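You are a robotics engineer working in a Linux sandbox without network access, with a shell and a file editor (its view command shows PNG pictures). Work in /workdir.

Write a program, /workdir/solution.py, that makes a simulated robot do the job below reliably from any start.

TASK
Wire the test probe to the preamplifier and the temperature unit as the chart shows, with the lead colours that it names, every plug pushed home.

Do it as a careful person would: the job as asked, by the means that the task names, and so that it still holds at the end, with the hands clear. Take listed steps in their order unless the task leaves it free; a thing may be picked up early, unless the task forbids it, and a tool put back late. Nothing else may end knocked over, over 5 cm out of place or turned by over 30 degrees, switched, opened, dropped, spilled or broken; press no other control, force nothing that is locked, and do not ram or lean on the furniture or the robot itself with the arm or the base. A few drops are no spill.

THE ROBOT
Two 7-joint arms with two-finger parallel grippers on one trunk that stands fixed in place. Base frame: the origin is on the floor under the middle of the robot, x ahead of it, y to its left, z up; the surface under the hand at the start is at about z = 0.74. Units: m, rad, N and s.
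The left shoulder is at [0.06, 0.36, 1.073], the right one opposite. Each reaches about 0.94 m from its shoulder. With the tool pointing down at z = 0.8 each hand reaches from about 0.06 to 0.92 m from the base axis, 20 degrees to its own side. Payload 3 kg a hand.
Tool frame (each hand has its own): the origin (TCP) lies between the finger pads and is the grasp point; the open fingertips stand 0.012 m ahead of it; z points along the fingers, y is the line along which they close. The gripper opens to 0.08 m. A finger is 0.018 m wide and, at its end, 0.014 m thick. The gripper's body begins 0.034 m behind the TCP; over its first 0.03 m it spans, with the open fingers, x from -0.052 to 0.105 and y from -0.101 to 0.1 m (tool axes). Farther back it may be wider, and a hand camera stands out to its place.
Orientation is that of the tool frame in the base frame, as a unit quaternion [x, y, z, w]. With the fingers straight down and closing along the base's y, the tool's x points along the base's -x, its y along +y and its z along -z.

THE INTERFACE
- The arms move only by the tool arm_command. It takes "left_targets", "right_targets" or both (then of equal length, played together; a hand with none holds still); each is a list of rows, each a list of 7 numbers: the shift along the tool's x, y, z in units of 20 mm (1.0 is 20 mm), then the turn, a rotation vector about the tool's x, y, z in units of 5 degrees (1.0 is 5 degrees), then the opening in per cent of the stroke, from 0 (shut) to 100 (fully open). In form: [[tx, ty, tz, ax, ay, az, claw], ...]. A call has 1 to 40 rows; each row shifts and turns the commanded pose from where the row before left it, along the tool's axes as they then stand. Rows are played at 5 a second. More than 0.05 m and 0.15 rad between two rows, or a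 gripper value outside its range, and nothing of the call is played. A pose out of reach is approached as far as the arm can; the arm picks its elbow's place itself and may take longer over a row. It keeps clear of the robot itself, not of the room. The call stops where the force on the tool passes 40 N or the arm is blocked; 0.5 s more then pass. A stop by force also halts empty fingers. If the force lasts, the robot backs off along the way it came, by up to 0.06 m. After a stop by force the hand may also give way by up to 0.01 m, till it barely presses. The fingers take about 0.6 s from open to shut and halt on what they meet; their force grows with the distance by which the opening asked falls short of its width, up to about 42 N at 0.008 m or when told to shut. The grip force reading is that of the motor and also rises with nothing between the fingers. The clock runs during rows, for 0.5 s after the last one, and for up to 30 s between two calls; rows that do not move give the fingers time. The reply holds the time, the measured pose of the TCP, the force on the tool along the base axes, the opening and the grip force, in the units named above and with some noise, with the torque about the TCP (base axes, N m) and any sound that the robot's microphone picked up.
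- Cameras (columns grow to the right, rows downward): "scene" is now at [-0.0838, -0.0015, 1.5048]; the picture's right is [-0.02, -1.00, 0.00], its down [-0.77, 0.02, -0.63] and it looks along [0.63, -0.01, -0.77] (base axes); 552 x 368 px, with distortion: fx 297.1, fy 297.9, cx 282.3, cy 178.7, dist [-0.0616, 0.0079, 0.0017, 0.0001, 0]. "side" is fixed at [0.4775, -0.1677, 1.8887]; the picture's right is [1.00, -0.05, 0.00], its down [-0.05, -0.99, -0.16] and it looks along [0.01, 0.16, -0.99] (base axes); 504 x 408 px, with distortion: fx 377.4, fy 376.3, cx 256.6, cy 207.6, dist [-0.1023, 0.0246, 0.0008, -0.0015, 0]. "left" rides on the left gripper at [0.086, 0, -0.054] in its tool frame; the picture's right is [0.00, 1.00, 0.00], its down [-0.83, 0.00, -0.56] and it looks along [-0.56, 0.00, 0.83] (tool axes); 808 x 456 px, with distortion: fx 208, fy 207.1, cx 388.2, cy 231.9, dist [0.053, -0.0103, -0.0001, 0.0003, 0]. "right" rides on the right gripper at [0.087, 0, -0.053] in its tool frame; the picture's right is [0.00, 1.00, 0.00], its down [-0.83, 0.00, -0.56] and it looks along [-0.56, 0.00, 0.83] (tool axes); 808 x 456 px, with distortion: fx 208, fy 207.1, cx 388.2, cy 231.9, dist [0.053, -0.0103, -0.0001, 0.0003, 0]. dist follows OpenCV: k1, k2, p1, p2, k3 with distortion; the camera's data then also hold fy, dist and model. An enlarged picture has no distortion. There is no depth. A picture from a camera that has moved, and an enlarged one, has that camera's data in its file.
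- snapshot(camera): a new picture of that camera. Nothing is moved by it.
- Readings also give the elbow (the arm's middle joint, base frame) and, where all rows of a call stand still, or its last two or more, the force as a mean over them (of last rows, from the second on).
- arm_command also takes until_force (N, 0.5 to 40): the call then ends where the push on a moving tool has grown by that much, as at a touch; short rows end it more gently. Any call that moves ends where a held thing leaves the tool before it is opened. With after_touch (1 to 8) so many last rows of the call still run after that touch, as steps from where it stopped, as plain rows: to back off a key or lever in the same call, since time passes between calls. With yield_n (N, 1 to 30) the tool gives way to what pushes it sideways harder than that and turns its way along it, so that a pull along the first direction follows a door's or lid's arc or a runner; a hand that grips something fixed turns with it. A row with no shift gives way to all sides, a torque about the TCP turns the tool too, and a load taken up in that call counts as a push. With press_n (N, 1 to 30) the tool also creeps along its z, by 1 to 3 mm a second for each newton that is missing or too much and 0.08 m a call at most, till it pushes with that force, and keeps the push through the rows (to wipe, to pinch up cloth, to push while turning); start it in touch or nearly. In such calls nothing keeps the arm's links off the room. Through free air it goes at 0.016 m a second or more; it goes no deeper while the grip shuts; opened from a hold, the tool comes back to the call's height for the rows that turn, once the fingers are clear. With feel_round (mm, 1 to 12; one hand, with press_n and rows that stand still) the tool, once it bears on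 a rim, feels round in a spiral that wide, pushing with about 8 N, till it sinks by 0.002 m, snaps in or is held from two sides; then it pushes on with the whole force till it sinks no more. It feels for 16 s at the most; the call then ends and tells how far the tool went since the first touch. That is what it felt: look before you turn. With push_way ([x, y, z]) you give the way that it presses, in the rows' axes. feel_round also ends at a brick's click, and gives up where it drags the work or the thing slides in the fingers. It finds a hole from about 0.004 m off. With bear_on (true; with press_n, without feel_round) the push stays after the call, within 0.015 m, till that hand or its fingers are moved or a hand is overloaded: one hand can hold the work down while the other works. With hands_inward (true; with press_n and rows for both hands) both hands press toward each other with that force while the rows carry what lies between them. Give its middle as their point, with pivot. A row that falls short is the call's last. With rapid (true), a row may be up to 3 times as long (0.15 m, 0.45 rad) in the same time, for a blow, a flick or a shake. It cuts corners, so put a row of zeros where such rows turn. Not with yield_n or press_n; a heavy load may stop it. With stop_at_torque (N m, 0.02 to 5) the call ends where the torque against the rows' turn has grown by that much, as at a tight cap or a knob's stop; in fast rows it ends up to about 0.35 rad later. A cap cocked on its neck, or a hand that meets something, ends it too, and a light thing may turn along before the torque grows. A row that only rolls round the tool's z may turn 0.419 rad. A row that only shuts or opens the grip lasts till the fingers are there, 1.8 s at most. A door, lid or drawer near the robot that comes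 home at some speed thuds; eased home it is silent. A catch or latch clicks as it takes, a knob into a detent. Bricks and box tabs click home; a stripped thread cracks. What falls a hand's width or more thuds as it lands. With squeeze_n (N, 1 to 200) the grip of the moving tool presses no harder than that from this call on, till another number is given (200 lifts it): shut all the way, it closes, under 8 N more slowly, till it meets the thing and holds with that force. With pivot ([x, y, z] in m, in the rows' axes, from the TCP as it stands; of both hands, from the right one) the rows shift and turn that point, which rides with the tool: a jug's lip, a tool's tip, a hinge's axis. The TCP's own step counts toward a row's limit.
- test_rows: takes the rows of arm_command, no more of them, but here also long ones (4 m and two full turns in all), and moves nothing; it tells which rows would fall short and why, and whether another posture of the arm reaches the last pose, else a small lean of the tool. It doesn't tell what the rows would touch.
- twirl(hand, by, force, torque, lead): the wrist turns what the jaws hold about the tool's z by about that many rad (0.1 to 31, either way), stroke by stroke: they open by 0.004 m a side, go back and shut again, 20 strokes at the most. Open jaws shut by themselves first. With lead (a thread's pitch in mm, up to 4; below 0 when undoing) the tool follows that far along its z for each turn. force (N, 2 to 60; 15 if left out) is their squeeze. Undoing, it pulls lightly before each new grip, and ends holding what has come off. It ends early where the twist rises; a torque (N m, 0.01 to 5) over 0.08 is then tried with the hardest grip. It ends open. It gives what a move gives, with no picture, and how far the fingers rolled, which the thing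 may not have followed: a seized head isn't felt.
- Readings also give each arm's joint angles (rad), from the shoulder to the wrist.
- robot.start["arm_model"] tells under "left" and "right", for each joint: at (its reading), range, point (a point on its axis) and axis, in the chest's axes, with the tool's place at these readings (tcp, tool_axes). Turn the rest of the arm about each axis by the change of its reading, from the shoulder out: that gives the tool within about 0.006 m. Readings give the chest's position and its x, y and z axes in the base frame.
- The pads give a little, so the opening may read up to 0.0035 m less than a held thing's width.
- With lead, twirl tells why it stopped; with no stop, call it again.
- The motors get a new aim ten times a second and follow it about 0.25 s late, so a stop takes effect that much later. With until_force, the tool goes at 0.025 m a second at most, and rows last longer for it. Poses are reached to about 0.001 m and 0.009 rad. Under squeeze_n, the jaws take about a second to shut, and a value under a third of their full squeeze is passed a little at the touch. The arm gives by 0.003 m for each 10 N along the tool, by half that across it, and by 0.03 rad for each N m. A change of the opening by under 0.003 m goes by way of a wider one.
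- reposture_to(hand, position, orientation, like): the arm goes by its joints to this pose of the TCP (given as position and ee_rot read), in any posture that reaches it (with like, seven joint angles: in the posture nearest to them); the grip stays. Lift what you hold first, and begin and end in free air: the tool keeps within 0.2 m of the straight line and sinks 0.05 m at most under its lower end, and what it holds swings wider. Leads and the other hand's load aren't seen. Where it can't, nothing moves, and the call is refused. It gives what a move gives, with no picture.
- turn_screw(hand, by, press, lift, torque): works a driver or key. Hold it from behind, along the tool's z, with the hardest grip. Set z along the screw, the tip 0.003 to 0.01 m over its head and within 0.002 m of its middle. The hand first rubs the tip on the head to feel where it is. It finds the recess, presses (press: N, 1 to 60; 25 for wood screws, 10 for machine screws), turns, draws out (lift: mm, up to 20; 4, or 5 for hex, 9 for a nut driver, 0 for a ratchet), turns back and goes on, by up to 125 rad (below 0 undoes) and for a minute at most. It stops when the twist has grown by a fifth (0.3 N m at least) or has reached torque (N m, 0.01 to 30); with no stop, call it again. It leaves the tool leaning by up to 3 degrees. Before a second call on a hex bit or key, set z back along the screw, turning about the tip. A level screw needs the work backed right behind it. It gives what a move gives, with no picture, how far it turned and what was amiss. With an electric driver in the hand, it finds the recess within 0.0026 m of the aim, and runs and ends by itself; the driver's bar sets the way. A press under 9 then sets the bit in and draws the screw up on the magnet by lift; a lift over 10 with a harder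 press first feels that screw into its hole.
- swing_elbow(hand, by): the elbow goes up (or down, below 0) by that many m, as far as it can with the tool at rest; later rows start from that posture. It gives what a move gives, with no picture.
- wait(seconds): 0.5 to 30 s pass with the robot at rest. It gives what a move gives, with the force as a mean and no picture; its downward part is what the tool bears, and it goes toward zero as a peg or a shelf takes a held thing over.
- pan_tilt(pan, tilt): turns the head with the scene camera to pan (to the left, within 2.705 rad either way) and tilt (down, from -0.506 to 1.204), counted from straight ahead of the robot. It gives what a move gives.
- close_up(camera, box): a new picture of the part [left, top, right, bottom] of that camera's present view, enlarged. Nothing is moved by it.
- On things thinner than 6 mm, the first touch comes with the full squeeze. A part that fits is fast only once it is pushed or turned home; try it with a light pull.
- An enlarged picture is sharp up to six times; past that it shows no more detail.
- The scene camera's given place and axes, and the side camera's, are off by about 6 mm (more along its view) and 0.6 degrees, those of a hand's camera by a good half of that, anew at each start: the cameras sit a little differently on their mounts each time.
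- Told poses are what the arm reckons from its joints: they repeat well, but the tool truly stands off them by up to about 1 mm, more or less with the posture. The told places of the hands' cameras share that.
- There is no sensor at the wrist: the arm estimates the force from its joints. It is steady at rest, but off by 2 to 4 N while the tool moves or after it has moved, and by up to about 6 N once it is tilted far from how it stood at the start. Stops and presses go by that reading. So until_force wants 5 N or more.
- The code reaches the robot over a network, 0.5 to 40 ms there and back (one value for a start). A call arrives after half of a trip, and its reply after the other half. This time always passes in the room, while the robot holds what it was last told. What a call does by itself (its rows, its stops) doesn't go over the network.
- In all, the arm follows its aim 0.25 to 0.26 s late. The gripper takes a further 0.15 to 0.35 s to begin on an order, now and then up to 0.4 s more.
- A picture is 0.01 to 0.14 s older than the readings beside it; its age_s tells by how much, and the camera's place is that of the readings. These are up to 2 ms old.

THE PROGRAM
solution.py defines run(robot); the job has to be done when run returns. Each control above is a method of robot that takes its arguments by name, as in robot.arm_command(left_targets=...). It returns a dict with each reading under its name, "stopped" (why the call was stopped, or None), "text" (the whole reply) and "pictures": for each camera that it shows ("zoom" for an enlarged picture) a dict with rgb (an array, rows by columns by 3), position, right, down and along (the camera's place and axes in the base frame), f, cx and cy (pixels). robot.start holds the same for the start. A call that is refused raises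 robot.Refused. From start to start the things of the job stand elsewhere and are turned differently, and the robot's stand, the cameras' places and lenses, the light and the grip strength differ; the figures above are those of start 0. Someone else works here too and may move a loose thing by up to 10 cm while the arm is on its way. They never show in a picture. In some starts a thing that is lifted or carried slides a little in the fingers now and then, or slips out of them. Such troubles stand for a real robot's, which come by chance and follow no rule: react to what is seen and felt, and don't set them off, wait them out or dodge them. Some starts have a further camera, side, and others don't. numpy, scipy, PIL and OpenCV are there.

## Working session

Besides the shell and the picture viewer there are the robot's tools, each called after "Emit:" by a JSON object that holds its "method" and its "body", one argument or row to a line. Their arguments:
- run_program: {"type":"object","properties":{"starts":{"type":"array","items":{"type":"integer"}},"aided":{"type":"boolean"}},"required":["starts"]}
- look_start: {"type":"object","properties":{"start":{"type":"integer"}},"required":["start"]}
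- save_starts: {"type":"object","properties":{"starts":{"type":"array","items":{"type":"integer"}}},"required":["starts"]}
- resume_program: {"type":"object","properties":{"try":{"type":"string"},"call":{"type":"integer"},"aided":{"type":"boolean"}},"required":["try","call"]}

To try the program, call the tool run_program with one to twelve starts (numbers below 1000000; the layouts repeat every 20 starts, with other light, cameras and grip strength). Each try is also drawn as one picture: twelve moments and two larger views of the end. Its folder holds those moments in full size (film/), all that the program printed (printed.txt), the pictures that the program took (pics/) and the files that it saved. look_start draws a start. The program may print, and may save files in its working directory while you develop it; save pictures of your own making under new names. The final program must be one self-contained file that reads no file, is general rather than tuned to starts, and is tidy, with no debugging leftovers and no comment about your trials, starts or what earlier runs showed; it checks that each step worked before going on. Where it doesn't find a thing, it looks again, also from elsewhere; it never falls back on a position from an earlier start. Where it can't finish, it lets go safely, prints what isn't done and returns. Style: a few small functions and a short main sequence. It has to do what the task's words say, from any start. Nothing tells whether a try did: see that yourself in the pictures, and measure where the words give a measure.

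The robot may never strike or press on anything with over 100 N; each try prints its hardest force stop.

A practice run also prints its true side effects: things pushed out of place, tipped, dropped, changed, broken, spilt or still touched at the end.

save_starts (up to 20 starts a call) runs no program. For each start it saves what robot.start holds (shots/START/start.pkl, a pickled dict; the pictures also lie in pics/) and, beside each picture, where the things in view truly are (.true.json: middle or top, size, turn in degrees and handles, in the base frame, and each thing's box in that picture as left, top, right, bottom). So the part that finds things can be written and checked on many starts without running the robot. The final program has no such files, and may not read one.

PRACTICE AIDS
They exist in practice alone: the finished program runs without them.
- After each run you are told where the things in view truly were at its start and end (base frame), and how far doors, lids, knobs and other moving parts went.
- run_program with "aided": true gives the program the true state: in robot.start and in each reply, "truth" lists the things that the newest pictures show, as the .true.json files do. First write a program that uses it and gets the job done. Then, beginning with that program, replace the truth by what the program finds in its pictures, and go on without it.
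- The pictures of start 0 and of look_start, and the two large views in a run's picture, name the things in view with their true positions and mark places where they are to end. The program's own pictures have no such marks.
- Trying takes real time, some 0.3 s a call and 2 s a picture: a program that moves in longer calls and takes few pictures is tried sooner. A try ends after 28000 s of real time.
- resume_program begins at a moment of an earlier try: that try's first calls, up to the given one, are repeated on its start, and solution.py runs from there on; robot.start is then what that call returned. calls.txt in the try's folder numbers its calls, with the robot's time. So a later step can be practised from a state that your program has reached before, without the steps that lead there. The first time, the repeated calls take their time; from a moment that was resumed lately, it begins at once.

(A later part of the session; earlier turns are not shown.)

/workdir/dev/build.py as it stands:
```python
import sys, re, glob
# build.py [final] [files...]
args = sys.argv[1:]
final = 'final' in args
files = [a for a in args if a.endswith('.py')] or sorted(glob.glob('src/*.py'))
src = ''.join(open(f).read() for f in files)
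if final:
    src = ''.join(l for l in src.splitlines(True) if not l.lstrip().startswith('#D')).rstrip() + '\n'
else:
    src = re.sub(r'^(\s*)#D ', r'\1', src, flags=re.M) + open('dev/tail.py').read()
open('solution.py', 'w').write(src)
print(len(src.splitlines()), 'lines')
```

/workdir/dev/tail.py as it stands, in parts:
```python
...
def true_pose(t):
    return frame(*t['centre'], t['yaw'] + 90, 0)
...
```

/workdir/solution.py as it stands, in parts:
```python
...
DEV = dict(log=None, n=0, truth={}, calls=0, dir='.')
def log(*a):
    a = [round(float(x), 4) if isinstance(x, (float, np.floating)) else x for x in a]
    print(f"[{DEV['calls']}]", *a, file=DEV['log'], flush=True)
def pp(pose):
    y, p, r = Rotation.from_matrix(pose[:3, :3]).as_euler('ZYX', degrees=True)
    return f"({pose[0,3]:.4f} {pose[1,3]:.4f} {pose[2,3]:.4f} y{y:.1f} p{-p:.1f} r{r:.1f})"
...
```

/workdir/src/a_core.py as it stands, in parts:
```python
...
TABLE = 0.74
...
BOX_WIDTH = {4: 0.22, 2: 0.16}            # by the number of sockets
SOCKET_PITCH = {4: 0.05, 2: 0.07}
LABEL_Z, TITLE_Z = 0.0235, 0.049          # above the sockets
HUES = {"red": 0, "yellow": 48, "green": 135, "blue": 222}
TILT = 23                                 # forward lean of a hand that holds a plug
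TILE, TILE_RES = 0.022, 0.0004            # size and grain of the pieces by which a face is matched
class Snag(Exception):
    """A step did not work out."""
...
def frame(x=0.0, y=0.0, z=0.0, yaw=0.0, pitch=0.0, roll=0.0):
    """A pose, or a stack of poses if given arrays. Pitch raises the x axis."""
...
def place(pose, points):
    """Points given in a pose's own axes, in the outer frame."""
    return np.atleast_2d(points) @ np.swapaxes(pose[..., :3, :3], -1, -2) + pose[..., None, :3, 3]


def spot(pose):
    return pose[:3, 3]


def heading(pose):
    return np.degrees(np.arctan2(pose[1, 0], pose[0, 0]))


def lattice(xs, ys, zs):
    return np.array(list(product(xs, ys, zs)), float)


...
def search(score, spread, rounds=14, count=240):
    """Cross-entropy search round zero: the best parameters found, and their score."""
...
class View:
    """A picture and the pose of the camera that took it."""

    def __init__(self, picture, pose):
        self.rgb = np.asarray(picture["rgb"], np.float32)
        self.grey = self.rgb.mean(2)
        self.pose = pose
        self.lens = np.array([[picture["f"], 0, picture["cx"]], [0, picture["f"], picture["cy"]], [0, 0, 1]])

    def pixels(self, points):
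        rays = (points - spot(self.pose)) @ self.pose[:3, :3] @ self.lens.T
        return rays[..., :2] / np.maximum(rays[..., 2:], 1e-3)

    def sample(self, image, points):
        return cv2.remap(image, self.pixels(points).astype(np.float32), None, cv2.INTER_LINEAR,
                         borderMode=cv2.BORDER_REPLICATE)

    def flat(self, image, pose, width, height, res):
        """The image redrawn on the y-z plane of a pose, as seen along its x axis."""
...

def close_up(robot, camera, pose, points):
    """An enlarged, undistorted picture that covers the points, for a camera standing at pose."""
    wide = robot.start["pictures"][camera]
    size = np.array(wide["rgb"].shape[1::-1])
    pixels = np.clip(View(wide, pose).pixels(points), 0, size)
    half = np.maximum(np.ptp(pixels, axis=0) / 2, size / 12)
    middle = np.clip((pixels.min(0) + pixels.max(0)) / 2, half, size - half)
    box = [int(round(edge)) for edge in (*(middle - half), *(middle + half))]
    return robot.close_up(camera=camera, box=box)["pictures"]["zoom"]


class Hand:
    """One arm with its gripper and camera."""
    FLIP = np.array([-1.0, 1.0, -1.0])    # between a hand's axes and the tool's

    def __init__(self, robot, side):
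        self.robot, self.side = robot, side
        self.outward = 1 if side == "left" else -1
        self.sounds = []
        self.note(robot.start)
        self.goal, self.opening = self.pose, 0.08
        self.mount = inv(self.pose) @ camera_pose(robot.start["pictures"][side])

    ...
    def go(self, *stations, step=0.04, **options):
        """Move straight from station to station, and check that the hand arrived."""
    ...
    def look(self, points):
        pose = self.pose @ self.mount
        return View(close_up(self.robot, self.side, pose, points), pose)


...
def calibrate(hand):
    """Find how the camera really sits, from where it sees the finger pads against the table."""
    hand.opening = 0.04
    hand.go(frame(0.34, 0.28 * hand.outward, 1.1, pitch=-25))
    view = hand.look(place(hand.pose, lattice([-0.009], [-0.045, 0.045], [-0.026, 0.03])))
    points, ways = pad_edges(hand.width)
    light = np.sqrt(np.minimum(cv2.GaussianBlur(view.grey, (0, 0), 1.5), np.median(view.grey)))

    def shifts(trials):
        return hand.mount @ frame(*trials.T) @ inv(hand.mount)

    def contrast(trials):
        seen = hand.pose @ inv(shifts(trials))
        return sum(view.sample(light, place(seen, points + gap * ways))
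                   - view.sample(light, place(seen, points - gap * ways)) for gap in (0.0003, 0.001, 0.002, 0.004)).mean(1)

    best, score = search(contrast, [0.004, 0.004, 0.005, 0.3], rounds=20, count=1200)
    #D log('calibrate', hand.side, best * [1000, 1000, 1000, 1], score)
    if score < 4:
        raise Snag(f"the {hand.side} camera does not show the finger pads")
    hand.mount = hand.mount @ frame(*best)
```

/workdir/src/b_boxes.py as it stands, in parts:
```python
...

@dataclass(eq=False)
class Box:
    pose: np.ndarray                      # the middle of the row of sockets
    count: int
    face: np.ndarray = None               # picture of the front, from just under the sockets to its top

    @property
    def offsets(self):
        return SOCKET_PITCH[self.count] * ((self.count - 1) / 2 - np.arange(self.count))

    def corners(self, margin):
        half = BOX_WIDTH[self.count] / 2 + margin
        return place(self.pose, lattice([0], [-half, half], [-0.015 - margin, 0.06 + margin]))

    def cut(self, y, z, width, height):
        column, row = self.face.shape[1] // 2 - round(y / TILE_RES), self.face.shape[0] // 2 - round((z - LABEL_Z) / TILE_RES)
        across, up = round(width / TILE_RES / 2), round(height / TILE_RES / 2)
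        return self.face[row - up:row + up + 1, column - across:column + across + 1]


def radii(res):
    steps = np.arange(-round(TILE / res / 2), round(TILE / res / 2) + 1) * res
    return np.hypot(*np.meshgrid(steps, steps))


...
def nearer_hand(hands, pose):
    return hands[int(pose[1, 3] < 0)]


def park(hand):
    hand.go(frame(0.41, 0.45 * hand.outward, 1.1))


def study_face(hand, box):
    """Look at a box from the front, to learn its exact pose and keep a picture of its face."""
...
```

View /workdir/v/m.png

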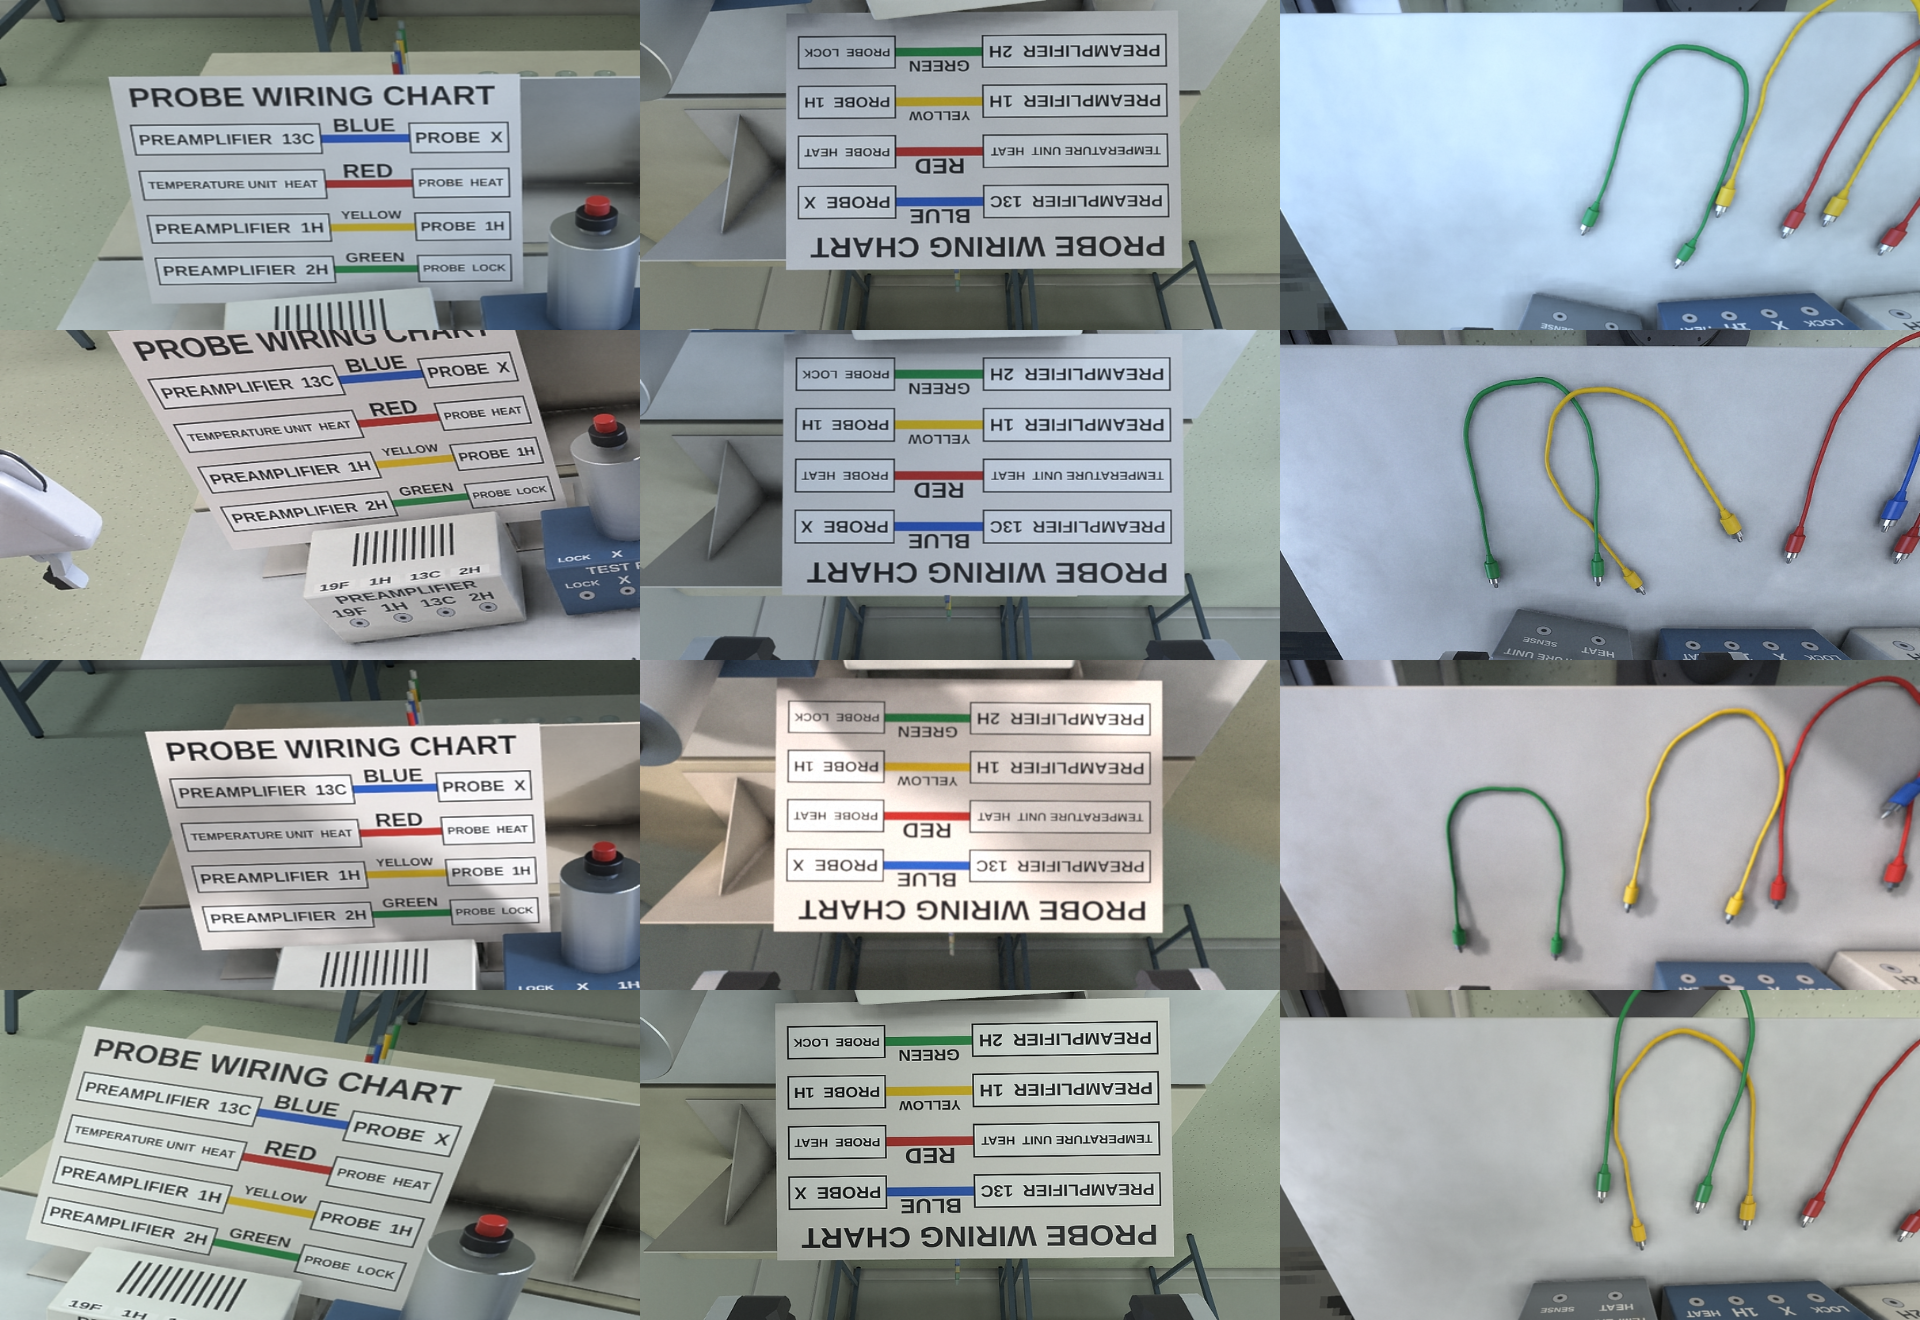

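```bash
cd /workdir; python3 - <<'E'
s=open('src/a_core.py').read()
s=s.replace('''    def __init__(self, picture, pose):
        self.rgb = np.asarray(picture["rgb"], np.float32)
''','''    def __init__(self, picture, pose, gains=1.0):
        self.rgb = np.float32(picture["rgb"] * gains)
''')
s=s.replace('''    def pixels(self, points):''','''    def tint(self, colour):
        """How strongly each pixel has a lead's colour, from 0 to 1."""
        chroma = self.rgb @ np.exp(1j * np.radians(np.array([0, 120, 240]) - HUES[colour]))
        return np.float32(np.maximum(chroma.real - np.abs(chroma.imag), 0) / (self.rgb.max(2) + 25))

    def pixels(self, points):''')
a=s.index('def close_up(robot'); b=s.index('class Hand:')
s=s[:a]+s[b:]
s=s.replace('''        pose = self.pose @ self.mount
        return View(close_up(self.robot, self.side, pose, points), pose)
''','''        """An enlarged picture that covers the points."""
        pose, wide = self.pose @ self.mount, self.robot.start["pictures"][self.side]
        size = np.array(wide["rgb"].shape[1::-1])
        pixels = np.clip(View(wide, pose).pixels(points), 0, size)
        half = np.maximum(np.ptp(pixels, axis=0) / 2, size / 12)
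        middle = np.clip((pixels.min(0) + pixels.max(0)) / 2, half, size - half)
        box = [int(round(edge)) for edge in (*(middle - half), *(middle + half))]
        return View(self.robot.close_up(camera=self.side, box=box)["pictures"]["zoom"], pose, self.gains)
''')
s=s.replace("self.goal, self.opening = self.pose, 0.08","self.goal, self.opening, self.gains = self.pose, 0.08, 1.0")
s=s.replace('''    hand.mount = hand.mount @ frame(*best)
''','''    hand.mount = hand.mount @ frame(*best)
    white = np.median(view.rgb, axis=(0, 1))
    hand.gains = white.mean() / white
''')
s=s.replace('"""Find how the camera really sits, from where it sees the finger pads against the table."""','"""Learn how the camera really sits from the finger pads, and its colour cast from the table behind them."""')
open('src/a_core.py','w').write(s)
E
cat > src/c_chart.py <<'E'

# ---------------------------------------------------------------- the chart

def words(grey):
    """Each word in one line of print, as a picture of standard size and unit length."""
    ground = cv2.blur(np.vstack([grey[:2], grey[-2:]]).mean(0, keepdims=True), (9, 1))
    ink = np.abs(cv2.GaussianBlur(grey, (0, 0), 0.8) - ground)
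    marks = ink > 0.5 * np.percentile(ink, 99)
    rows, columns = np.flatnonzero(marks.sum(1) > 2), np.flatnonzero(marks.sum(0) > 1)
    if len(rows) < 5 or len(columns) < 5:
        raise Snag("a line of print is blank")
    found = []
    for span in np.split(columns, np.flatnonzero(np.diff(columns) > 0.38 * len(rows)) + 1):
        word = cv2.resize(ink[rows[0]:rows[-1] + 1, span[0]:span[-1] + 1], (60, 16), interpolation=cv2.INTER_AREA)
        word = cv2.GaussianBlur(word, (0, 0), 1).ravel()
        found.append((word - word.mean()) / norm(word - word.mean()))
    return found


def cells(grey):
    """The corners of each outlined cell in an upright picture, clockwise from the top left."""
    paper = np.uint8(grey > 0.88 * cv2.blur(grey, (25, 25)))
    for outline in cv2.findContours(paper, cv2.RETR_LIST, cv2.CHAIN_APPROX_NONE)[0]:
        x, y = outline[:, 0].T
        corners = np.float32(outline[[np.argmin(x + y), np.argmax(x - y), np.argmax(x + y), np.argmin(x - y)], 0])
        width, height = norm(corners[1] - corners[0]), norm(corners[3] - corners[0])
        if 30 < height < width / 2 and abs(cv2.contourArea(outline) / cv2.contourArea(corners) - 1) < 0.15:
            yield corners


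def cell_words(grey, corners):
    width, height = int(norm(corners[1] - corners[0])), int(norm(corners[3] - corners[0]))
    upright = cv2.getPerspectiveTransform(corners, np.float32([[0, 0], [width, 0], [width, height], [0, height]]))
    return words(cv2.warpPerspective(grey, upright, (width, height))[5:-5, 5:-5])


def chart_rows(view, sheet):
    """For each colour of bar, the words in the two cells that the bar joins."""
    grey = view.flat(view.grey, sheet, 0.7, 0.45, 0.0006)
    tints = {colour: view.flat(view.tint(colour), sheet, 0.7, 0.45, 0.0006) for colour in HUES}
    rows, found = {}, list(cells(grey))
    for left, right, colour in product(found, found, HUES):
        x, y = np.linspace(left[1:3].mean(0), right[[0, 3]].mean(0), 12)[2:-2].astype(int).T
        if x[-1] > x[0] and tints[colour][y, x].min() > 0.2:
            rows[colour] = cell_words(grey, left), cell_words(grey, right)
    return rows


def name_sockets(rows, boxes):
    """The socket that each cell names: its last word is a label, the one before ends a box's title."""
    sockets = [(box, y) for box in boxes for y in box.offsets]
    names = [(words(box.cut(0, TITLE_Z, BOX_WIDTH[box.count] - 0.006, 0.021))[-1],
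              words(box.cut(y, LABEL_Z, SOCKET_PITCH[box.count] - 0.002, 0.023))[-1]) for box, y in sockets]
    ends = [(colour, cell) for colour, row in rows.items() for cell in row if len(cell) > 1]
    likeness = np.array([[min(cell[-2] @ title, cell[-1] @ label) for title, label in names] for _, cell in ends])
    #D log('names', likeness.argmax(1), np.sort(likeness)[:, -1].round(2), np.sort(likeness)[:, -2].round(2))
    if len(ends) < 2 * len(HUES) or likeness.max(1).min() < 0.6 or len(set(likeness.argmax(1))) < len(ends):
        raise Snag("the chart's names do not match the labels")
    return [Socket(*sockets[best], colour) for (colour, _), best in zip(ends, likeness.argmax(1))]


def read_chart(hands, boxes):
    """The sockets to be wired. The chart is looked for behind one box after another."""
    for box, height in [(box, height) for height in (1.22, 1.16) for box in boxes]:
        x, y = spot(box.pose)[:2]
        sheet, hand = frame(x + 0.27, y, 0.94, pitch=-30), nearer_hand(hands, box.pose)
        hand.go(frame(x - 0.03, y, height, pitch=28))
        view = hand.look(place(sheet, lattice([0], [-0.3, 0.3], [-0.16, 0.16])))
        park(hand)
        try:
            rows = chart_rows(view, sheet)
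            if len(rows) == len(HUES):
                return name_sockets(rows, boxes)
        except Snag:
            for again in boxes:
                study_face(hands, again)
    raise Snag("the chart could not be read")

E
python3 - <<'E'
s=open('/workdir/src/b_boxes.py').read()
s=s.replace('''def radii(res):''','''@dataclass(eq=False)
class Socket:
    box: Box
    offset: float
    colour: str                           # of the lead that belongs in it
    wired: bool = False

    @property
    def pose(self):
        return self.box.pose @ frame(y=self.offset)


def radii(res):''')
open('/workdir/src/b_boxes.py','w').write(s)
E
cat > src/d_plugs.py <<'E'

# ---------------------------------------------------------------- seeing plugs

def plug_outline(plug, eye):
    """Points on the outline of a plug's coloured part as seen from eye, and the ways outward, in the plug's axes."""
    sight = place(inv(plug), eye)[0]
    sight /= norm(sight)
    axis = np.array([1.0, 0, 0])
    side = np.cross(axis, sight) / norm(np.cross(axis, sight))
    bulge, ahead, slant = np.cross(axis, side) * np.sign(sight[0]), np.cross(sight, side), abs(sight[0])
    edges = [(x * axis + sign * RADIUS * side, sign * side)
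             for x in np.linspace(REAR, FRONT, 2 + round(7 * norm(sight[1:]))) for sign in (-1, 1)]
    edges += [((REAR - back) * axis + sign * (0.0048 - 0.15 * back) * side, sign * side)
              for back in np.linspace(0.002, 0.009, 4) for sign in (-1, 1) if back * norm(sight[1:]) > RADIUS * slant]
    for angle, (x, sign) in product(np.radians(np.arange(18, 180, 12)), ((FRONT, 1), (REAR, -1))):
        if sign > 0 or abs(np.cos(angle)) > 0.65:
            way = slant * np.cos(angle) * side + sign * np.sin(angle) * ahead
            edges.append((x * axis + RADIUS * (np.cos(angle) * side + sign * np.sin(angle) * bulge), way / norm(way)))
    return np.swapaxes(edges, 0, 1)


def fit_plug(views, colour, plug, spread):
    """The pose near plug whose outline best fits the views, and its contrast; spread is x, y, z, yaw, pitch."""
    tints = [cv2.GaussianBlur(view.tint(colour), (0, 0), 1) for view in views]
    for gaps, scale in (((0.001, 0.002, 0.004), 1), ((0.0004, 0.0008, 0.0016), 0.4)):
        outlines = [plug_outline(plug, spot(view.pose)) for view in views]

        def contrast(trials):
            poses = plug @ frame(*trials.T)
            return np.mean([(view.sample(tint, place(poses, points - gap * ways))
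                             - view.sample(tint, place(poses, points + gap * ways))).mean(1)
                            for view, tint, (points, ways) in zip(views, tints, outlines) for gap in gaps], axis=0)

        best, score = search(contrast, scale * np.array(spread), rounds=10)
        plug = plug @ frame(*best)
    return plug, score


def loose_plugs(view, colour, middle, size):
    """Plugs of a colour that lie within a square of the table, as (contrast, pose)."""
    tint, above = view.tint(colour), frame(*middle[:2], PLUG_Z, pitch=-90)
    plan = view.flat(tint, above, size, size, 0.001)
    cores = cv2.erode(np.uint8(plan > 0.25), cv2.getStructuringElement(cv2.MORPH_ELLIPSE, (11, 11)))
    _, _, stats, centres = cv2.connectedComponentsWithStats(cores)
    found = []
    for centre in centres[1:][stats[1:, cv2.CC_STAT_AREA] < 700]:
        turns = frame(*place(above, [0, *(len(plan) // 2 - centre) * 0.001])[0], np.arange(0, 360, 5)) @ frame(0.005)
        along = view.sample(tint, place(turns, lattice(np.linspace(-0.038, -0.018, 11), [0], [0]))).mean(1)
        beyond = view.sample(tint, place(turns, lattice([0.012, 0.018], [-0.004, 0.004], [0]))).mean(1)
        plug, score = fit_plug([view], colour, turns[np.argmax(along - beyond)], [0.003, 0.002, 0, 8, 0])
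        #D log('cand', colour, pp(plug), score)
        if score > 0.2:
            found.append((score, plug))
    return found

E
python3 - <<'E'
s=open('/workdir/src/a_core.py').read()
s=s.replace('TILT = 23','''RADIUS, REAR, FRONT = 0.008, -0.0165, 0.006  # a plug's coloured barrel, from the plug's middle
PLUG_Z = TABLE + RADIUS
TILT = 23''')
open('/workdir/src/a_core.py','w').write(s)
E
echo "def run(robot): pass" > dev/x0.py
python3 dev/build.py src/a_core.py src/b_boxes.py src/c_chart.py src/d_plugs.py dev/x0.py
cat > dev/t2.py <<'E'
import sys,glob,pickle,json,re,time; sys.path.insert(0,'.'); sys.path.insert(0,'dev')
import solution as S
from solution import *
S.DEV['log']=sys.stdout
def load(f, wb=True):
    png,pose,lens,truth=pickle.load(open(f,'rb')); rgb=cv2.imdecode(png,1)
    w=np.median(rgb,axis=(0,1))
    return View(dict(rgb=rgb,f=lens[0,0],cx=lens[0,2],cy=lens[1,2]),pose,w.mean()/w if wb else 1.0),truth
if __name__=='__main__':
  for d in sorted(glob.glob('runs/011_*')):
    boxes=[Box(*b) for b in pickle.load(open(d+'/boxes.pkl','rb'))]
    v,_=load(d+'/chart_hand.view',False)
    x,y=spot(boxes[0].pose)[:2]
    rows=chart_rows(v,frame(x+0.27,y,0.94,pitch=-30))
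    print(d,[(c,len(a),len(b)) for c,(a,b) in rows.items()])
    try: name_sockets(rows,boxes)
    except Snag as e: print(e)
E
python3 dev/t2.py
```

```text
551 lines
runs/011_start0 [('green', 2, 2), ('yellow', 2, 2), ('red', 3, 2), ('blue', 2, 2)]
[0] names [3 4 1 6 8 7 2 5] [0.95 0.86 0.95 0.9  0.84 0.92 0.96 0.93] [0.75 0.19 0.69 0.1  0.09 0.22 0.46 0.1 ]
runs/011_start1 [('green', 2, 2), ('yellow', 2, 2), ('red', 3, 2), ('blue', 2, 2)]
[0] names [3 4 1 6 8 7 2 5] [0.96 0.89 0.93 0.85 0.9  0.82 0.96 0.94] [0.75 0.21 0.7  0.09 0.08 0.29 0.58 0.11]
runs/011_start10 [('green', 2, 2), ('yellow', 2, 2), ('red', 3, 2), ('blue', 2, 2)]
[0] names [3 4 1 6 8 7 2 5] [0.86 0.14 0.83 0.74 0.72 0.54 0.85 0.86] [ 0.75  0.06  0.62  0.02 -0.04  0.16  0.52  0.05]
the chart's names do not match the labels
runs/011_start12 [('green', 2, 2), ('yellow', 2, 2), ('red', 3, 2), ('blue', 2, 2)]
[0] names [3 4 1 6 8 7 2 5] [0.94 0.89 0.97 0.9  0.94 0.91 0.97 0.95] [0.71 0.15 0.7  0.13 0.14 0.22 0.53 0.11]
runs/011_start15 [('green', 2, 2), ('yellow', 2, 2), ('red', 3, 2), ('blue', 2, 2)]
[0] names [3 4 1 6 8 7 2 5] [0.96 0.89 0.96 0.88 0.81 0.87 0.94 0.91] [0.72 0.2  0.71 0.11 0.05 0.22 0.52 0.1 ]
runs/011_start19 [('green', 2, 2), ('yellow', 2, 2), ('red', 3, 2), ('blue', 2, 2)]
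[0] names [3 4 1 6 8 7 2 5] [0.94 0.86 0.88 0.84 0.72 0.84 0.93 0.96] [ 0.77  0.18  0.66  0.1  -0.03  0.21  0.53  0.1 ]
runs/011_start2 [('green', 2, 2), ('yellow', 2, 2), ('red', 3, 2), ('blue', 2, 2)]
[0] names [3 4 1 6 8 7 2 5] [0.82 0.73 0.85 0.82 0.71 0.82 0.84 0.89] [0.68 0.15 0.7  0.06 0.01 0.26 0.47 0.07]
runs/011_start3 [('green', 2, 2), ('yellow', 2, 2), ('red', 3, 2), ('blue', 2, 2)]
[0] names [3 4 1 6 8 7 2 5] [0.94 0.84 0.96 0.82 0.87 0.46 0.94 0.9 ] [0.74 0.23 0.71 0.09 0.1  0.24 0.51 0.1 ]
the chart's names do not match the labels
runs/011_start5 [('green', 2, 2), ('yellow', 2, 2), ('red', 3, 2), ('blue', 2, 2)]
[0] names [3 4 1 6 8 7 2 5] [0.95 0.93 0.96 0.85 0.88 0.86 0.96 0.96] [0.73 0.22 0.7  0.15 0.15 0.26 0.54 0.13]
runs/011_start7 [('green', 2, 2), ('yellow', 2, 2), ('red', 3, 2), ('blue', 2, 2)]
[0] names [3 4 1 6 8 7 2 5] [0.94 0.85 0.88 0.9  0.72 0.93 0.94 0.9 ] [0.74 0.25 0.7  0.13 0.02 0.27 0.46 0.11]
```

```bash
cd /workdir; cat > dev/t3.py <<'E'
import sys; sys.path.insert(0,'dev')
from t2 import *
orig=S.words; cols=[]
for st in (10,3,2):
    d=f'runs/011_start{st}'; ims=[]
    def spy(g):
        w=orig(g); im=np.zeros((62,640),np.float32); gg=cv2.normalize(g,None,0,255,cv2.NORM_MINMAX)[:60,:400]; im[:gg.shape[0],:gg.shape[1]]=gg
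        for i,x in enumerate(w[-2:]): im[:32,400+i*120:520+i*120]=cv2.resize(cv2.normalize(x.reshape(16,60),None,0,255,cv2.NORM_MINMAX),(120,32))
        if not any(np.array_equal(im,o) for o in ims): ims.append(im)
        return w
    S.words=spy
    boxes=[Box(*b) for b in pickle.load(open(d+'/boxes.pkl','rb'))]
    v,_=load(d+'/chart_hand.view',False); x,y=spot(boxes[0].pose)[:2]
    try: name_sockets(chart_rows(v,frame(x+0.27,y,0.94,pitch=-30)),boxes)
    except Snag: pass
    cols.append(np.vstack(ims[:21]))
cv2.imwrite('v/m.png',np.hstack(cols))
E
python3 dev/t3.py >/dev/null
```

```text
[ WARN:0@0.712] global loadsave.cpp:1063 imwrite_ Unsupported depth image for selected encoder is fallbacked to CV_8U.
```

View /workdir/v/m.png

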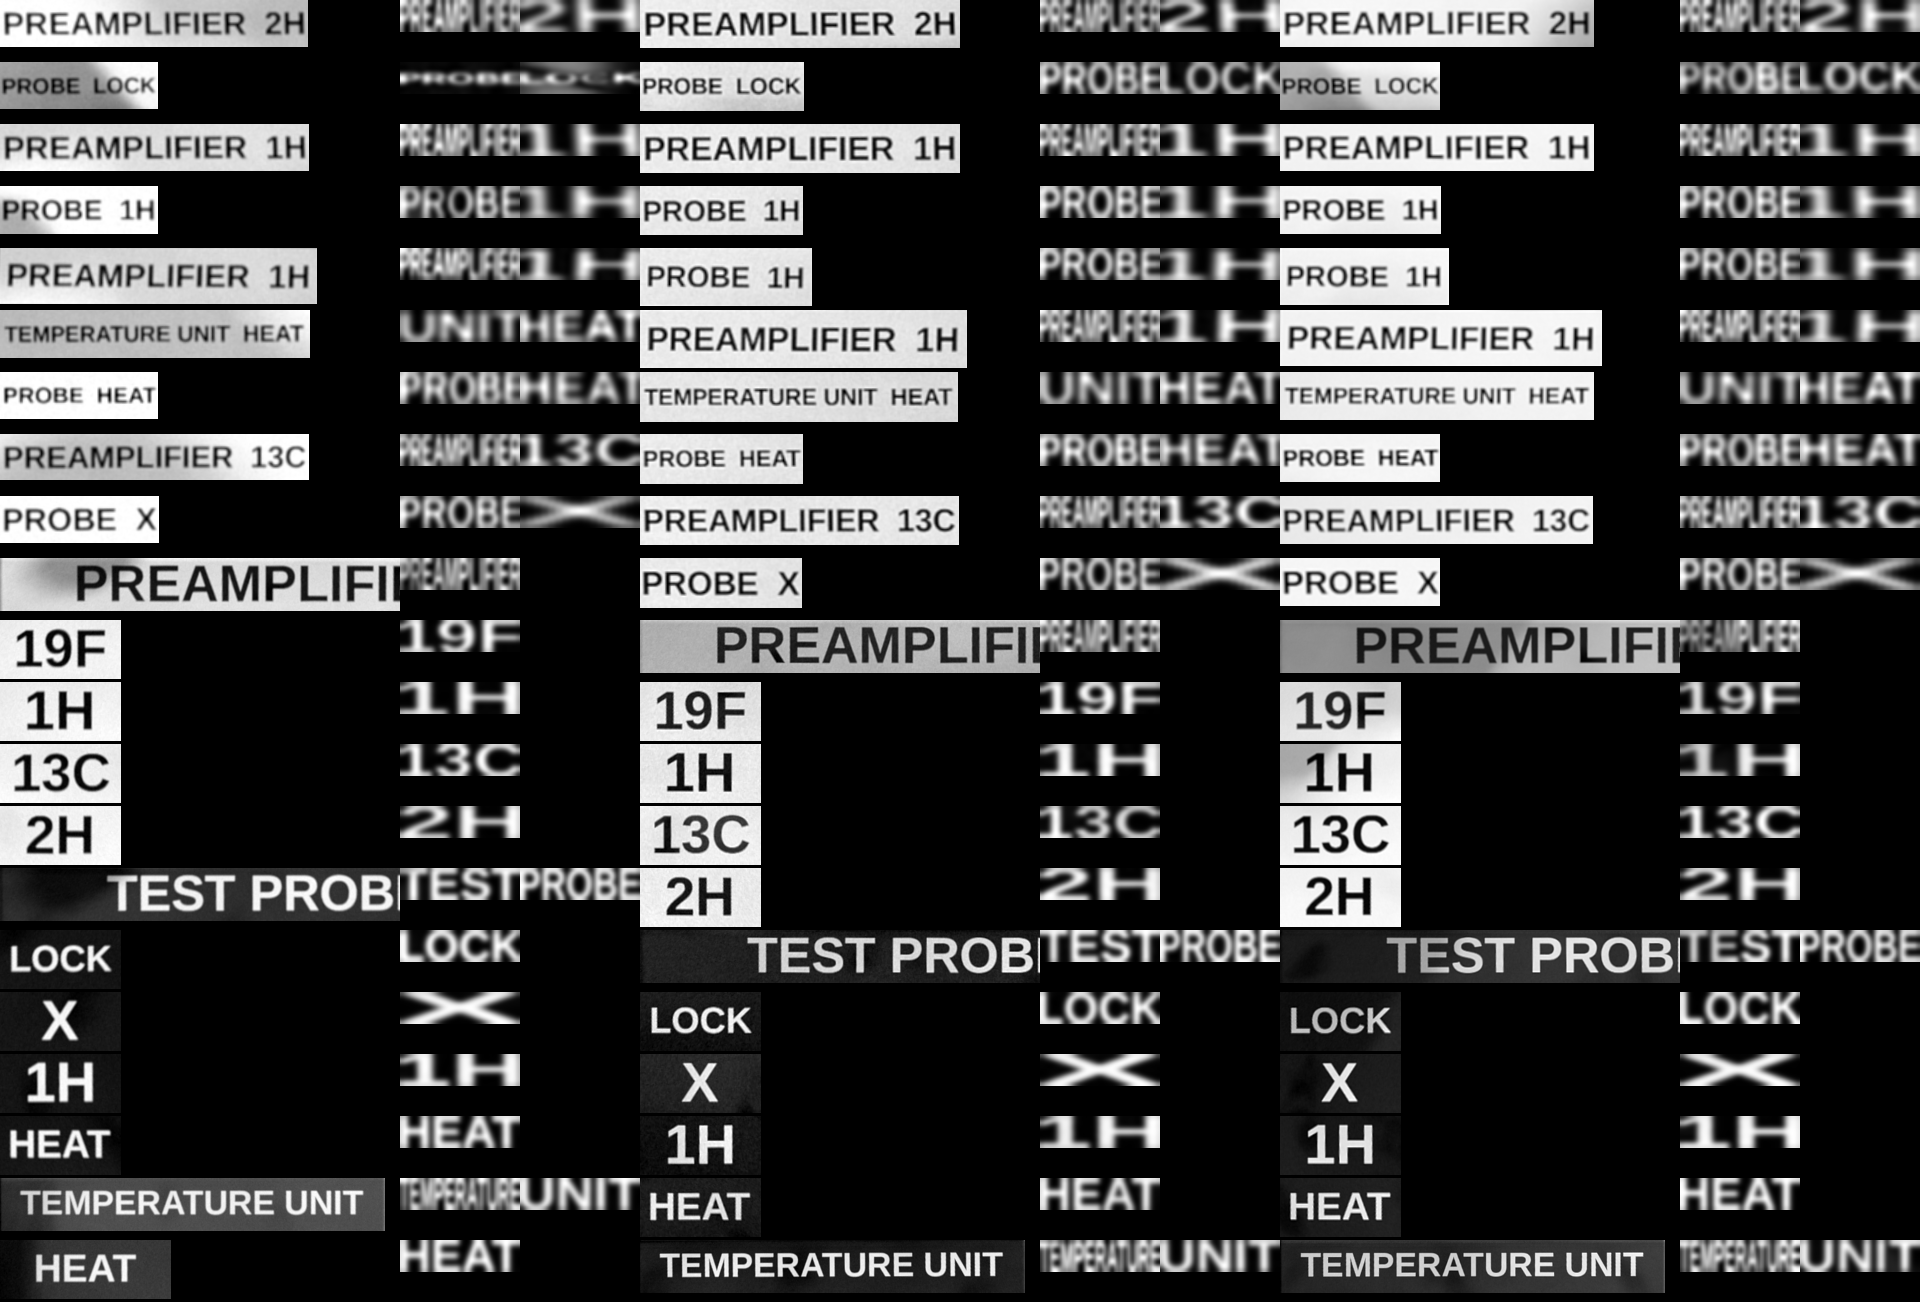

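```bash
cd /workdir; python3 - <<'E'
s=open('src/c_chart.py').read()
a=s.index('def words('); b=s.index('def cells(')
s=s[:a]+'''def standard(ink):
    """A word's picture centred and stretched to a standard size, as a vector of unit length."""
    moments = cv2.moments(ink)
    x, y, wide, high = (moments[name] / moments["m00"] for name in ("m10", "m01", "mu20", "mu02"))
    wide, high = 2.1 * np.sqrt(wide), 2.1 * np.sqrt(high)
    word = cv2.warpAffine(ink, np.array([[wide / 60, 0, x - wide], [0, high / 20, y - high]]), (121, 41),
                          flags=cv2.INTER_LINEAR | cv2.WARP_INVERSE_MAP)
    word = cv2.GaussianBlur(word, (0, 0), 2).ravel()
    return (word - word.mean()) / norm(word - word.mean())


def words(grey):
    """The words in one line of print, dark on light or light on dark."""
    shade = np.log(cv2.GaussianBlur(grey, (0, 0), 0.8) + 20)
    stroke = cv2.getStructuringElement(cv2.MORPH_ELLIPSE, (17, 17))
    dark, light = (cv2.morphologyEx(shade, kind, stroke) for kind in (cv2.MORPH_BLACKHAT, cv2.MORPH_TOPHAT))
    ink = min(dark, light, key=lambda ink: np.percentile(ink, 75) / np.percentile(ink, 99))
    ink = np.clip(ink / np.percentile(ink, 99) - 0.25, 0, 0.4)
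    rows, columns = np.flatnonzero((ink > 0.15).sum(1) > 3), np.flatnonzero((ink > 0.15).sum(0) > 1)
    spans = np.split(columns, np.flatnonzero(np.diff(columns) > 0.36 * len(rows)) + 1)
    found = [standard(ink[:, span[0]:span[-1] + 1].copy()) for span in spans if len(span) > 6]
    if not found:
        raise Snag("a line of print is blank")
    return found


'''+s[b:]
s=s.replace("abs(cv2.contourArea(outline) / cv2.contourArea(corners) - 1) < 0.15","abs(cv2.contourArea(outline, oriented=True) / cv2.contourArea(corners) + 1) < 0.15")
s=s.replace("[5:-5, 5:-5]","[4:-4, 3:-3]")
s=s.replace("BOX_WIDTH[box.count] - 0.006","BOX_WIDTH[box.count] - 0.008")
open('src/c_chart.py','w').write(s)
E
python3 dev/build.py src/a_core.py src/b_boxes.py src/c_chart.py src/d_plugs.py dev/x0.py; python3 dev/t2.py | grep -v "^runs.*2, 2), ('yellow', 2, 2), ('red', 3, 2), ('blue', 2, 2)"
cat > dev/t4.py <<'E'
import sys; sys.path.insert(0,'dev')
from t2 import *
S.DEV['log']=open('/dev/null','w')
def err(T,p):
    e=inv(T)@p; return np.array([*(spot(e)*1000),heading(e),np.degrees(np.arcsin(e[2,0]))])
E0=[];E1=[];E2=[]
for d in sorted(glob.glob('runs/011_*')):
    t0=time.time(); line=''
    for side in ('left','right'):
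        v,truth=load(f'{d}/over_{side}.view')
        for c in HUES:
            T=[true_pose(t) for t in truth if t['name']==c+' plug']
            for sc,p in loose_plugs(v,c,spot(v.pose)+[0.08,0,0],0.64):
                e=min((err(t,p) for t in T),key=lambda e:norm(e[:2])) if T else np.ones(5)*99
                if norm(e[:2])<15: E0.append([*e,sc])
                else: line+=f' FP {c} {pp(p)} {sc:.2f}'
    n=len(E0); t1=time.time()
    for c in HUES:
        try: (v0,(t,)),(v1,_)=load(f'{d}/plug_{c}_0.view'),load(f'{d}/plug_{c}_1.view')
        except FileNotFoundError: continue
        T=true_pose(t); f=loose_plugs(v0,c,spot(T),0.12)
        sc,p=min(f,key=lambda f:norm(spot(f[1])-spot(T))); E1.append([*err(T,p),sc])
        p,sc=fit_plug([v0,v1],c,p,[0.002,0.001,0.002,2,4]); E2.append([*err(T,p),sc])
    print(d,n,line,round(t1-t0,1),round(time.time()-t1,1))
for E in (E0,E1,E2):
    E=np.array(E); print(len(E),'mean',E.mean(0).round(2),'std',E.std(0).round(2),'min',E.min(0).round(2),'max',E.max(0).round(2))
E
python3 dev/t4.py
```

```text
561 lines
runs/011_start0 [('green', 2, 2), ('yellow', 2, 2), ('red', 2, 2), ('blue', 2, 1)]
[0] names [1 8 1 9 1 1 9] [0.78 0.52 0.96 0.58 0.63 0.61 0.46] [0.52 0.41 0.52 0.57 0.61 0.59 0.42]
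the chart's names do not match the labels
runs/011_start1 [('green', 2, 2), ('yellow', 2, 2), ('red', 2, 2), ('blue', 2, 1)]
[0] names [1 9 1 1 8 8 9] [0.77 0.54 0.97 0.56 0.94 0.69 0.45] [0.62 0.52 0.56 0.56 0.63 0.63 0.43]
the chart's names do not match the labels
runs/011_start10 [('green', 2, 2), ('yellow', 2, 2), ('red', 3, 2), ('blue', 2, 1)]
[0] names [8 8 3 3 8 8 8] [0.52 0.56 0.64 0.54 0.55 0.67 0.52] [0.48 0.47 0.55 0.52 0.47 0.46 0.47]
the chart's names do not match the labels
runs/011_start12 [('green', 2, 2), ('yellow', 2, 2), ('red', 2, 2), ('blue', 2, 2)]
[0] names [2 7 2 2 2 2 9 9] [0.46 0.53 0.58 0.57 0.51 0.5  0.47 0.52] [0.38 0.38 0.48 0.55 0.48 0.48 0.39 0.49]
the chart's names do not match the labels
runs/011_start15 [('green', 2, 2), ('yellow', 2, 2), ('red', 2, 2), ('blue', 2, 2)]
[0] names [1 9 1 1 1 1 9 9] [0.75 0.65 0.97 0.57 0.57 0.55 0.45 0.51] [0.44 0.54 0.55 0.57 0.54 0.53 0.41 0.47]
the chart's names do not match the labels
runs/011_start19 [('green', 2, 2), ('yellow', 2, 2), ('red', 2, 1), ('blue', 2, 1)]
[0] names [1 3 1 1 9 9] [0.78 0.53 0.91 0.63 0.63 0.47] [0.53 0.5  0.56 0.56 0.62 0.37]
the chart's names do not match the labels
runs/011_start2 [('green', 2, 2), ('yellow', 2, 2), ('red', 2, 3), ('blue', 2, 1)]
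[0] names [1 7 1 1 1 9 9] [0.74 0.45 0.96 0.53 0.57 0.53 0.52] [0.38 0.38 0.5  0.53 0.54 0.5  0.52]
the chart's names do not match the labels
runs/011_start3 [('green', 2, 2), ('yellow', 2, 2), ('red', 2, 2), ('blue', 2, 1)]
[0] names [1 9 1 1 8 8 9] [0.76 0.57 0.97 0.59 0.89 0.67 0.46] [0.63 0.54 0.55 0.58 0.62 0.63 0.44]
the chart's names do not match the labels
runs/011_start5 [('green', 2, 2), ('yellow', 2, 2), ('red', 2, 2), ('blue', 2, 2)]
[0] names [1 9 1 1 8 8 3 9] [0.79 0.56 0.96 0.6  0.89 0.75 0.45 0.52] [0.63 0.5  0.55 0.58 0.61 0.57 0.44 0.46]
the chart's names do not match the labels
runs/011_start7 [('green', 2, 2), ('yellow', 2, 2), ('red', 2, 2), ('blue', 2, 1)]
[0] names [1 9 1 1 1 9 9] [0.79 0.58 0.95 0.56 0.61 0.63 0.56] [0.53 0.54 0.58 0.56 0.6  0.56 0.51]
the chart's names do not match the labels
runs/011_start0 9  1.0 0.8
runs/011_start1 17  0.9 0.8
runs/011_start10 21  0.8 0.8
runs/011_start12 29  0.7 0.8
runs/011_start15 36  0.8 0.8
runs/011_start19 40  1.1 1.1
runs/011_start2 46  1.1 0.7
runs/011_start3 54  0.9 0.8
runs/011_start5 63  0.9 0.8
runs/011_start7 71  0.9 0.9
71 mean [ 1.31 -0.72  0.   -0.11  0.    0.23] std [1.38 1.53 0.   0.73 0.   0.02] min [-2.07 -4.5   0.   -2.33  0.    0.2 ] max [3.78 2.8  0.   2.08 0.   0.27]
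39 mean [ 1.47 -0.19  0.   -0.22  0.    0.37] std [0.93 0.65 0.   0.42 0.   0.05] min [-0.51 -1.77  0.   -1.07  0.    0.27] max [5.07 1.45 0.   0.86 0.   0.45]
39 mean [ 0.96 -0.09  0.49 -0.2  -7.66  0.39] std [1.21 0.53 0.73 0.37 1.4  0.06] min [ -1.67  -1.33  -0.77  -1.08 -10.89   0.28] max [ 4.41  1.21  3.07  0.69 -4.87  0.49]
```

```bash
cd /workdir; python3 - <<'E'
s=open('src/c_chart.py').read()
a=s.index('    stroke = cv2'); b=s.index('    ink = np.clip(')
s=s[:a]+'''    shade *= np.sign(np.mean((shade - cv2.blur(shade, (41, 41))) ** 3))
    ink = cv2.morphologyEx(shade, cv2.MORPH_TOPHAT, cv2.getStructuringElement(cv2.MORPH_ELLIPSE, (17, 17)))
'''+s[b:]
open('src/c_chart.py','w').write(s)
E
python3 dev/build.py src/a_core.py src/b_boxes.py src/c_chart.py src/d_plugs.py dev/x0.py; python3 dev/t2.py | grep -v "^runs.*2, 2), ('yellow', 2, 2), ('red', 3, 2), ('blue', 2, 2)"
cat > dev/t5.py <<'E'
import sys; sys.path.insert(0,'dev')
from t2 import *
S.DEV['log']=open('/dev/null','w')
def draw(v,c,poses,k=3,half=70):
    u0=v.pixels(place(poses[0],[-0.004,0,0]))[0].astype(int); s=v.lens[0,0]/norm(spot(poses[0])-spot(v.pose))*0.024; s=int(s)
    M=np.array([[200/s,0,200-u0[0]*200/s],[0,200/s,200-u0[1]*200/s]])
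    im=cv2.warpAffine(v.rgb,M,(400,400),flags=cv2.INTER_CUBIC).clip(0,255).astype(np.uint8)
    ti=np.repeat((cv2.warpAffine(v.tint(c),M,(400,400))*350).clip(0,255).astype(np.uint8)[...,None],3,2)
    for p,col in zip(poses,((255,0,255),(0,255,255))):
        for u in v.pixels(place(p,plug_outline(p,spot(v.pose))[0])):
            for i in (im,ti): cv2.circle(i,tuple(np.round(M@[*u,1]).astype(int).tolist()),1,col,-1)
    return im,ti
if __name__=='__main__':
  rows=[]
  for st,c in ((0,'red'),(3,'yellow'),(10,'green')):
    d=f'runs/011_start{st}'
    (v0,(t,)),(v1,_)=load(f'{d}/plug_{c}_0.view'),load(f'{d}/plug_{c}_1.view'); T=true_pose(t); print(t)
    p,sc=fit_plug([v0,v1],c,T,[0.002,0.001,0.002,2,4])
    rows.append(np.hstack([*draw(v0,c,[T,p]),*draw(v1,c,[T,p])]))
  cv2.imwrite('v/m.png',np.vstack(rows)[...,::-1])
E
python3 dev/t5.py
```

```text
560 lines
[0] names [3 4 1 6 8 7 2 5] [0.97 0.95 0.96 0.87 0.92 0.95 0.97 0.98] [0.78 0.46 0.68 0.63 0.48 0.44 0.57 0.41]
[0] names [3 4 1 6 8 7 2 5] [0.98 0.94 0.97 0.87 0.96 0.95 0.98 0.98] [0.77 0.46 0.72 0.62 0.45 0.48 0.58 0.42]
[0] names [3 4 1 6 8 7 2 5] [0.94 0.8  0.94 0.76 0.85 0.58 0.92 0.84] [0.8  0.57 0.71 0.58 0.5  0.5  0.59 0.51]
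the chart's names do not match the labels
[0] names [3 4 1 6 8 7 2 5] [0.98 0.96 0.98 0.97 0.97 0.93 0.99 0.99] [0.76 0.39 0.72 0.63 0.46 0.48 0.57 0.42]
[0] names [3 4 1 6 8 7 2 5] [0.98 0.94 0.97 0.91 0.89 0.96 0.99 0.97] [0.75 0.47 0.7  0.63 0.47 0.46 0.57 0.41]
[0] names [3 4 1 6 8 7 2 5] [0.96 0.95 0.91 0.88 0.97 0.91 0.99 0.97] [0.78 0.47 0.67 0.63 0.46 0.49 0.55 0.42]
[0] names [3 4 1 6 8 7 2 5] [0.88 0.84 0.96 0.91 0.76 0.86 0.95 0.94] [0.74 0.57 0.71 0.63 0.49 0.54 0.59 0.47]
[0] names [3 4 1 6 8 7 2 5] [0.97 0.87 0.97 0.95 0.92 0.91 0.96 0.98] [0.76 0.51 0.71 0.63 0.45 0.49 0.55 0.41]
[0] names [3 4 1 6 8 7 2 5] [0.95 0.98 0.96 0.86 0.93 0.94 0.99 0.97] [0.79 0.44 0.72 0.63 0.47 0.43 0.58 0.42]
[0] names [3 4 1 6 8 7 2 5] [0.98 0.92 0.95 0.96 0.94 0.97 0.97 0.98] [0.79 0.51 0.69 0.63 0.47 0.44 0.57 0.4 ]
{'name': 'red plug', 'centre': [0.539, 0.076, 0.748], 'size': [0.016, 0.016, 0.05], 'yaw': -101.0, 'tilt': 90, 'foot_top_z': [0.74, 0.756]}
{'name': 'yellow plug', 'centre': [0.54, -0.044, 0.748], 'size': [0.016, 0.016, 0.05], 'yaw': -80.0, 'tilt': 90, 'foot_top_z': [0.74, 0.756]}
{'name': 'green plug', 'centre': [0.545, -0.465, 0.748], 'size': [0.016, 0.016, 0.05], 'yaw': -96.0, 'tilt': 90, 'foot_top_z': [0.74, 0.756]}
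```

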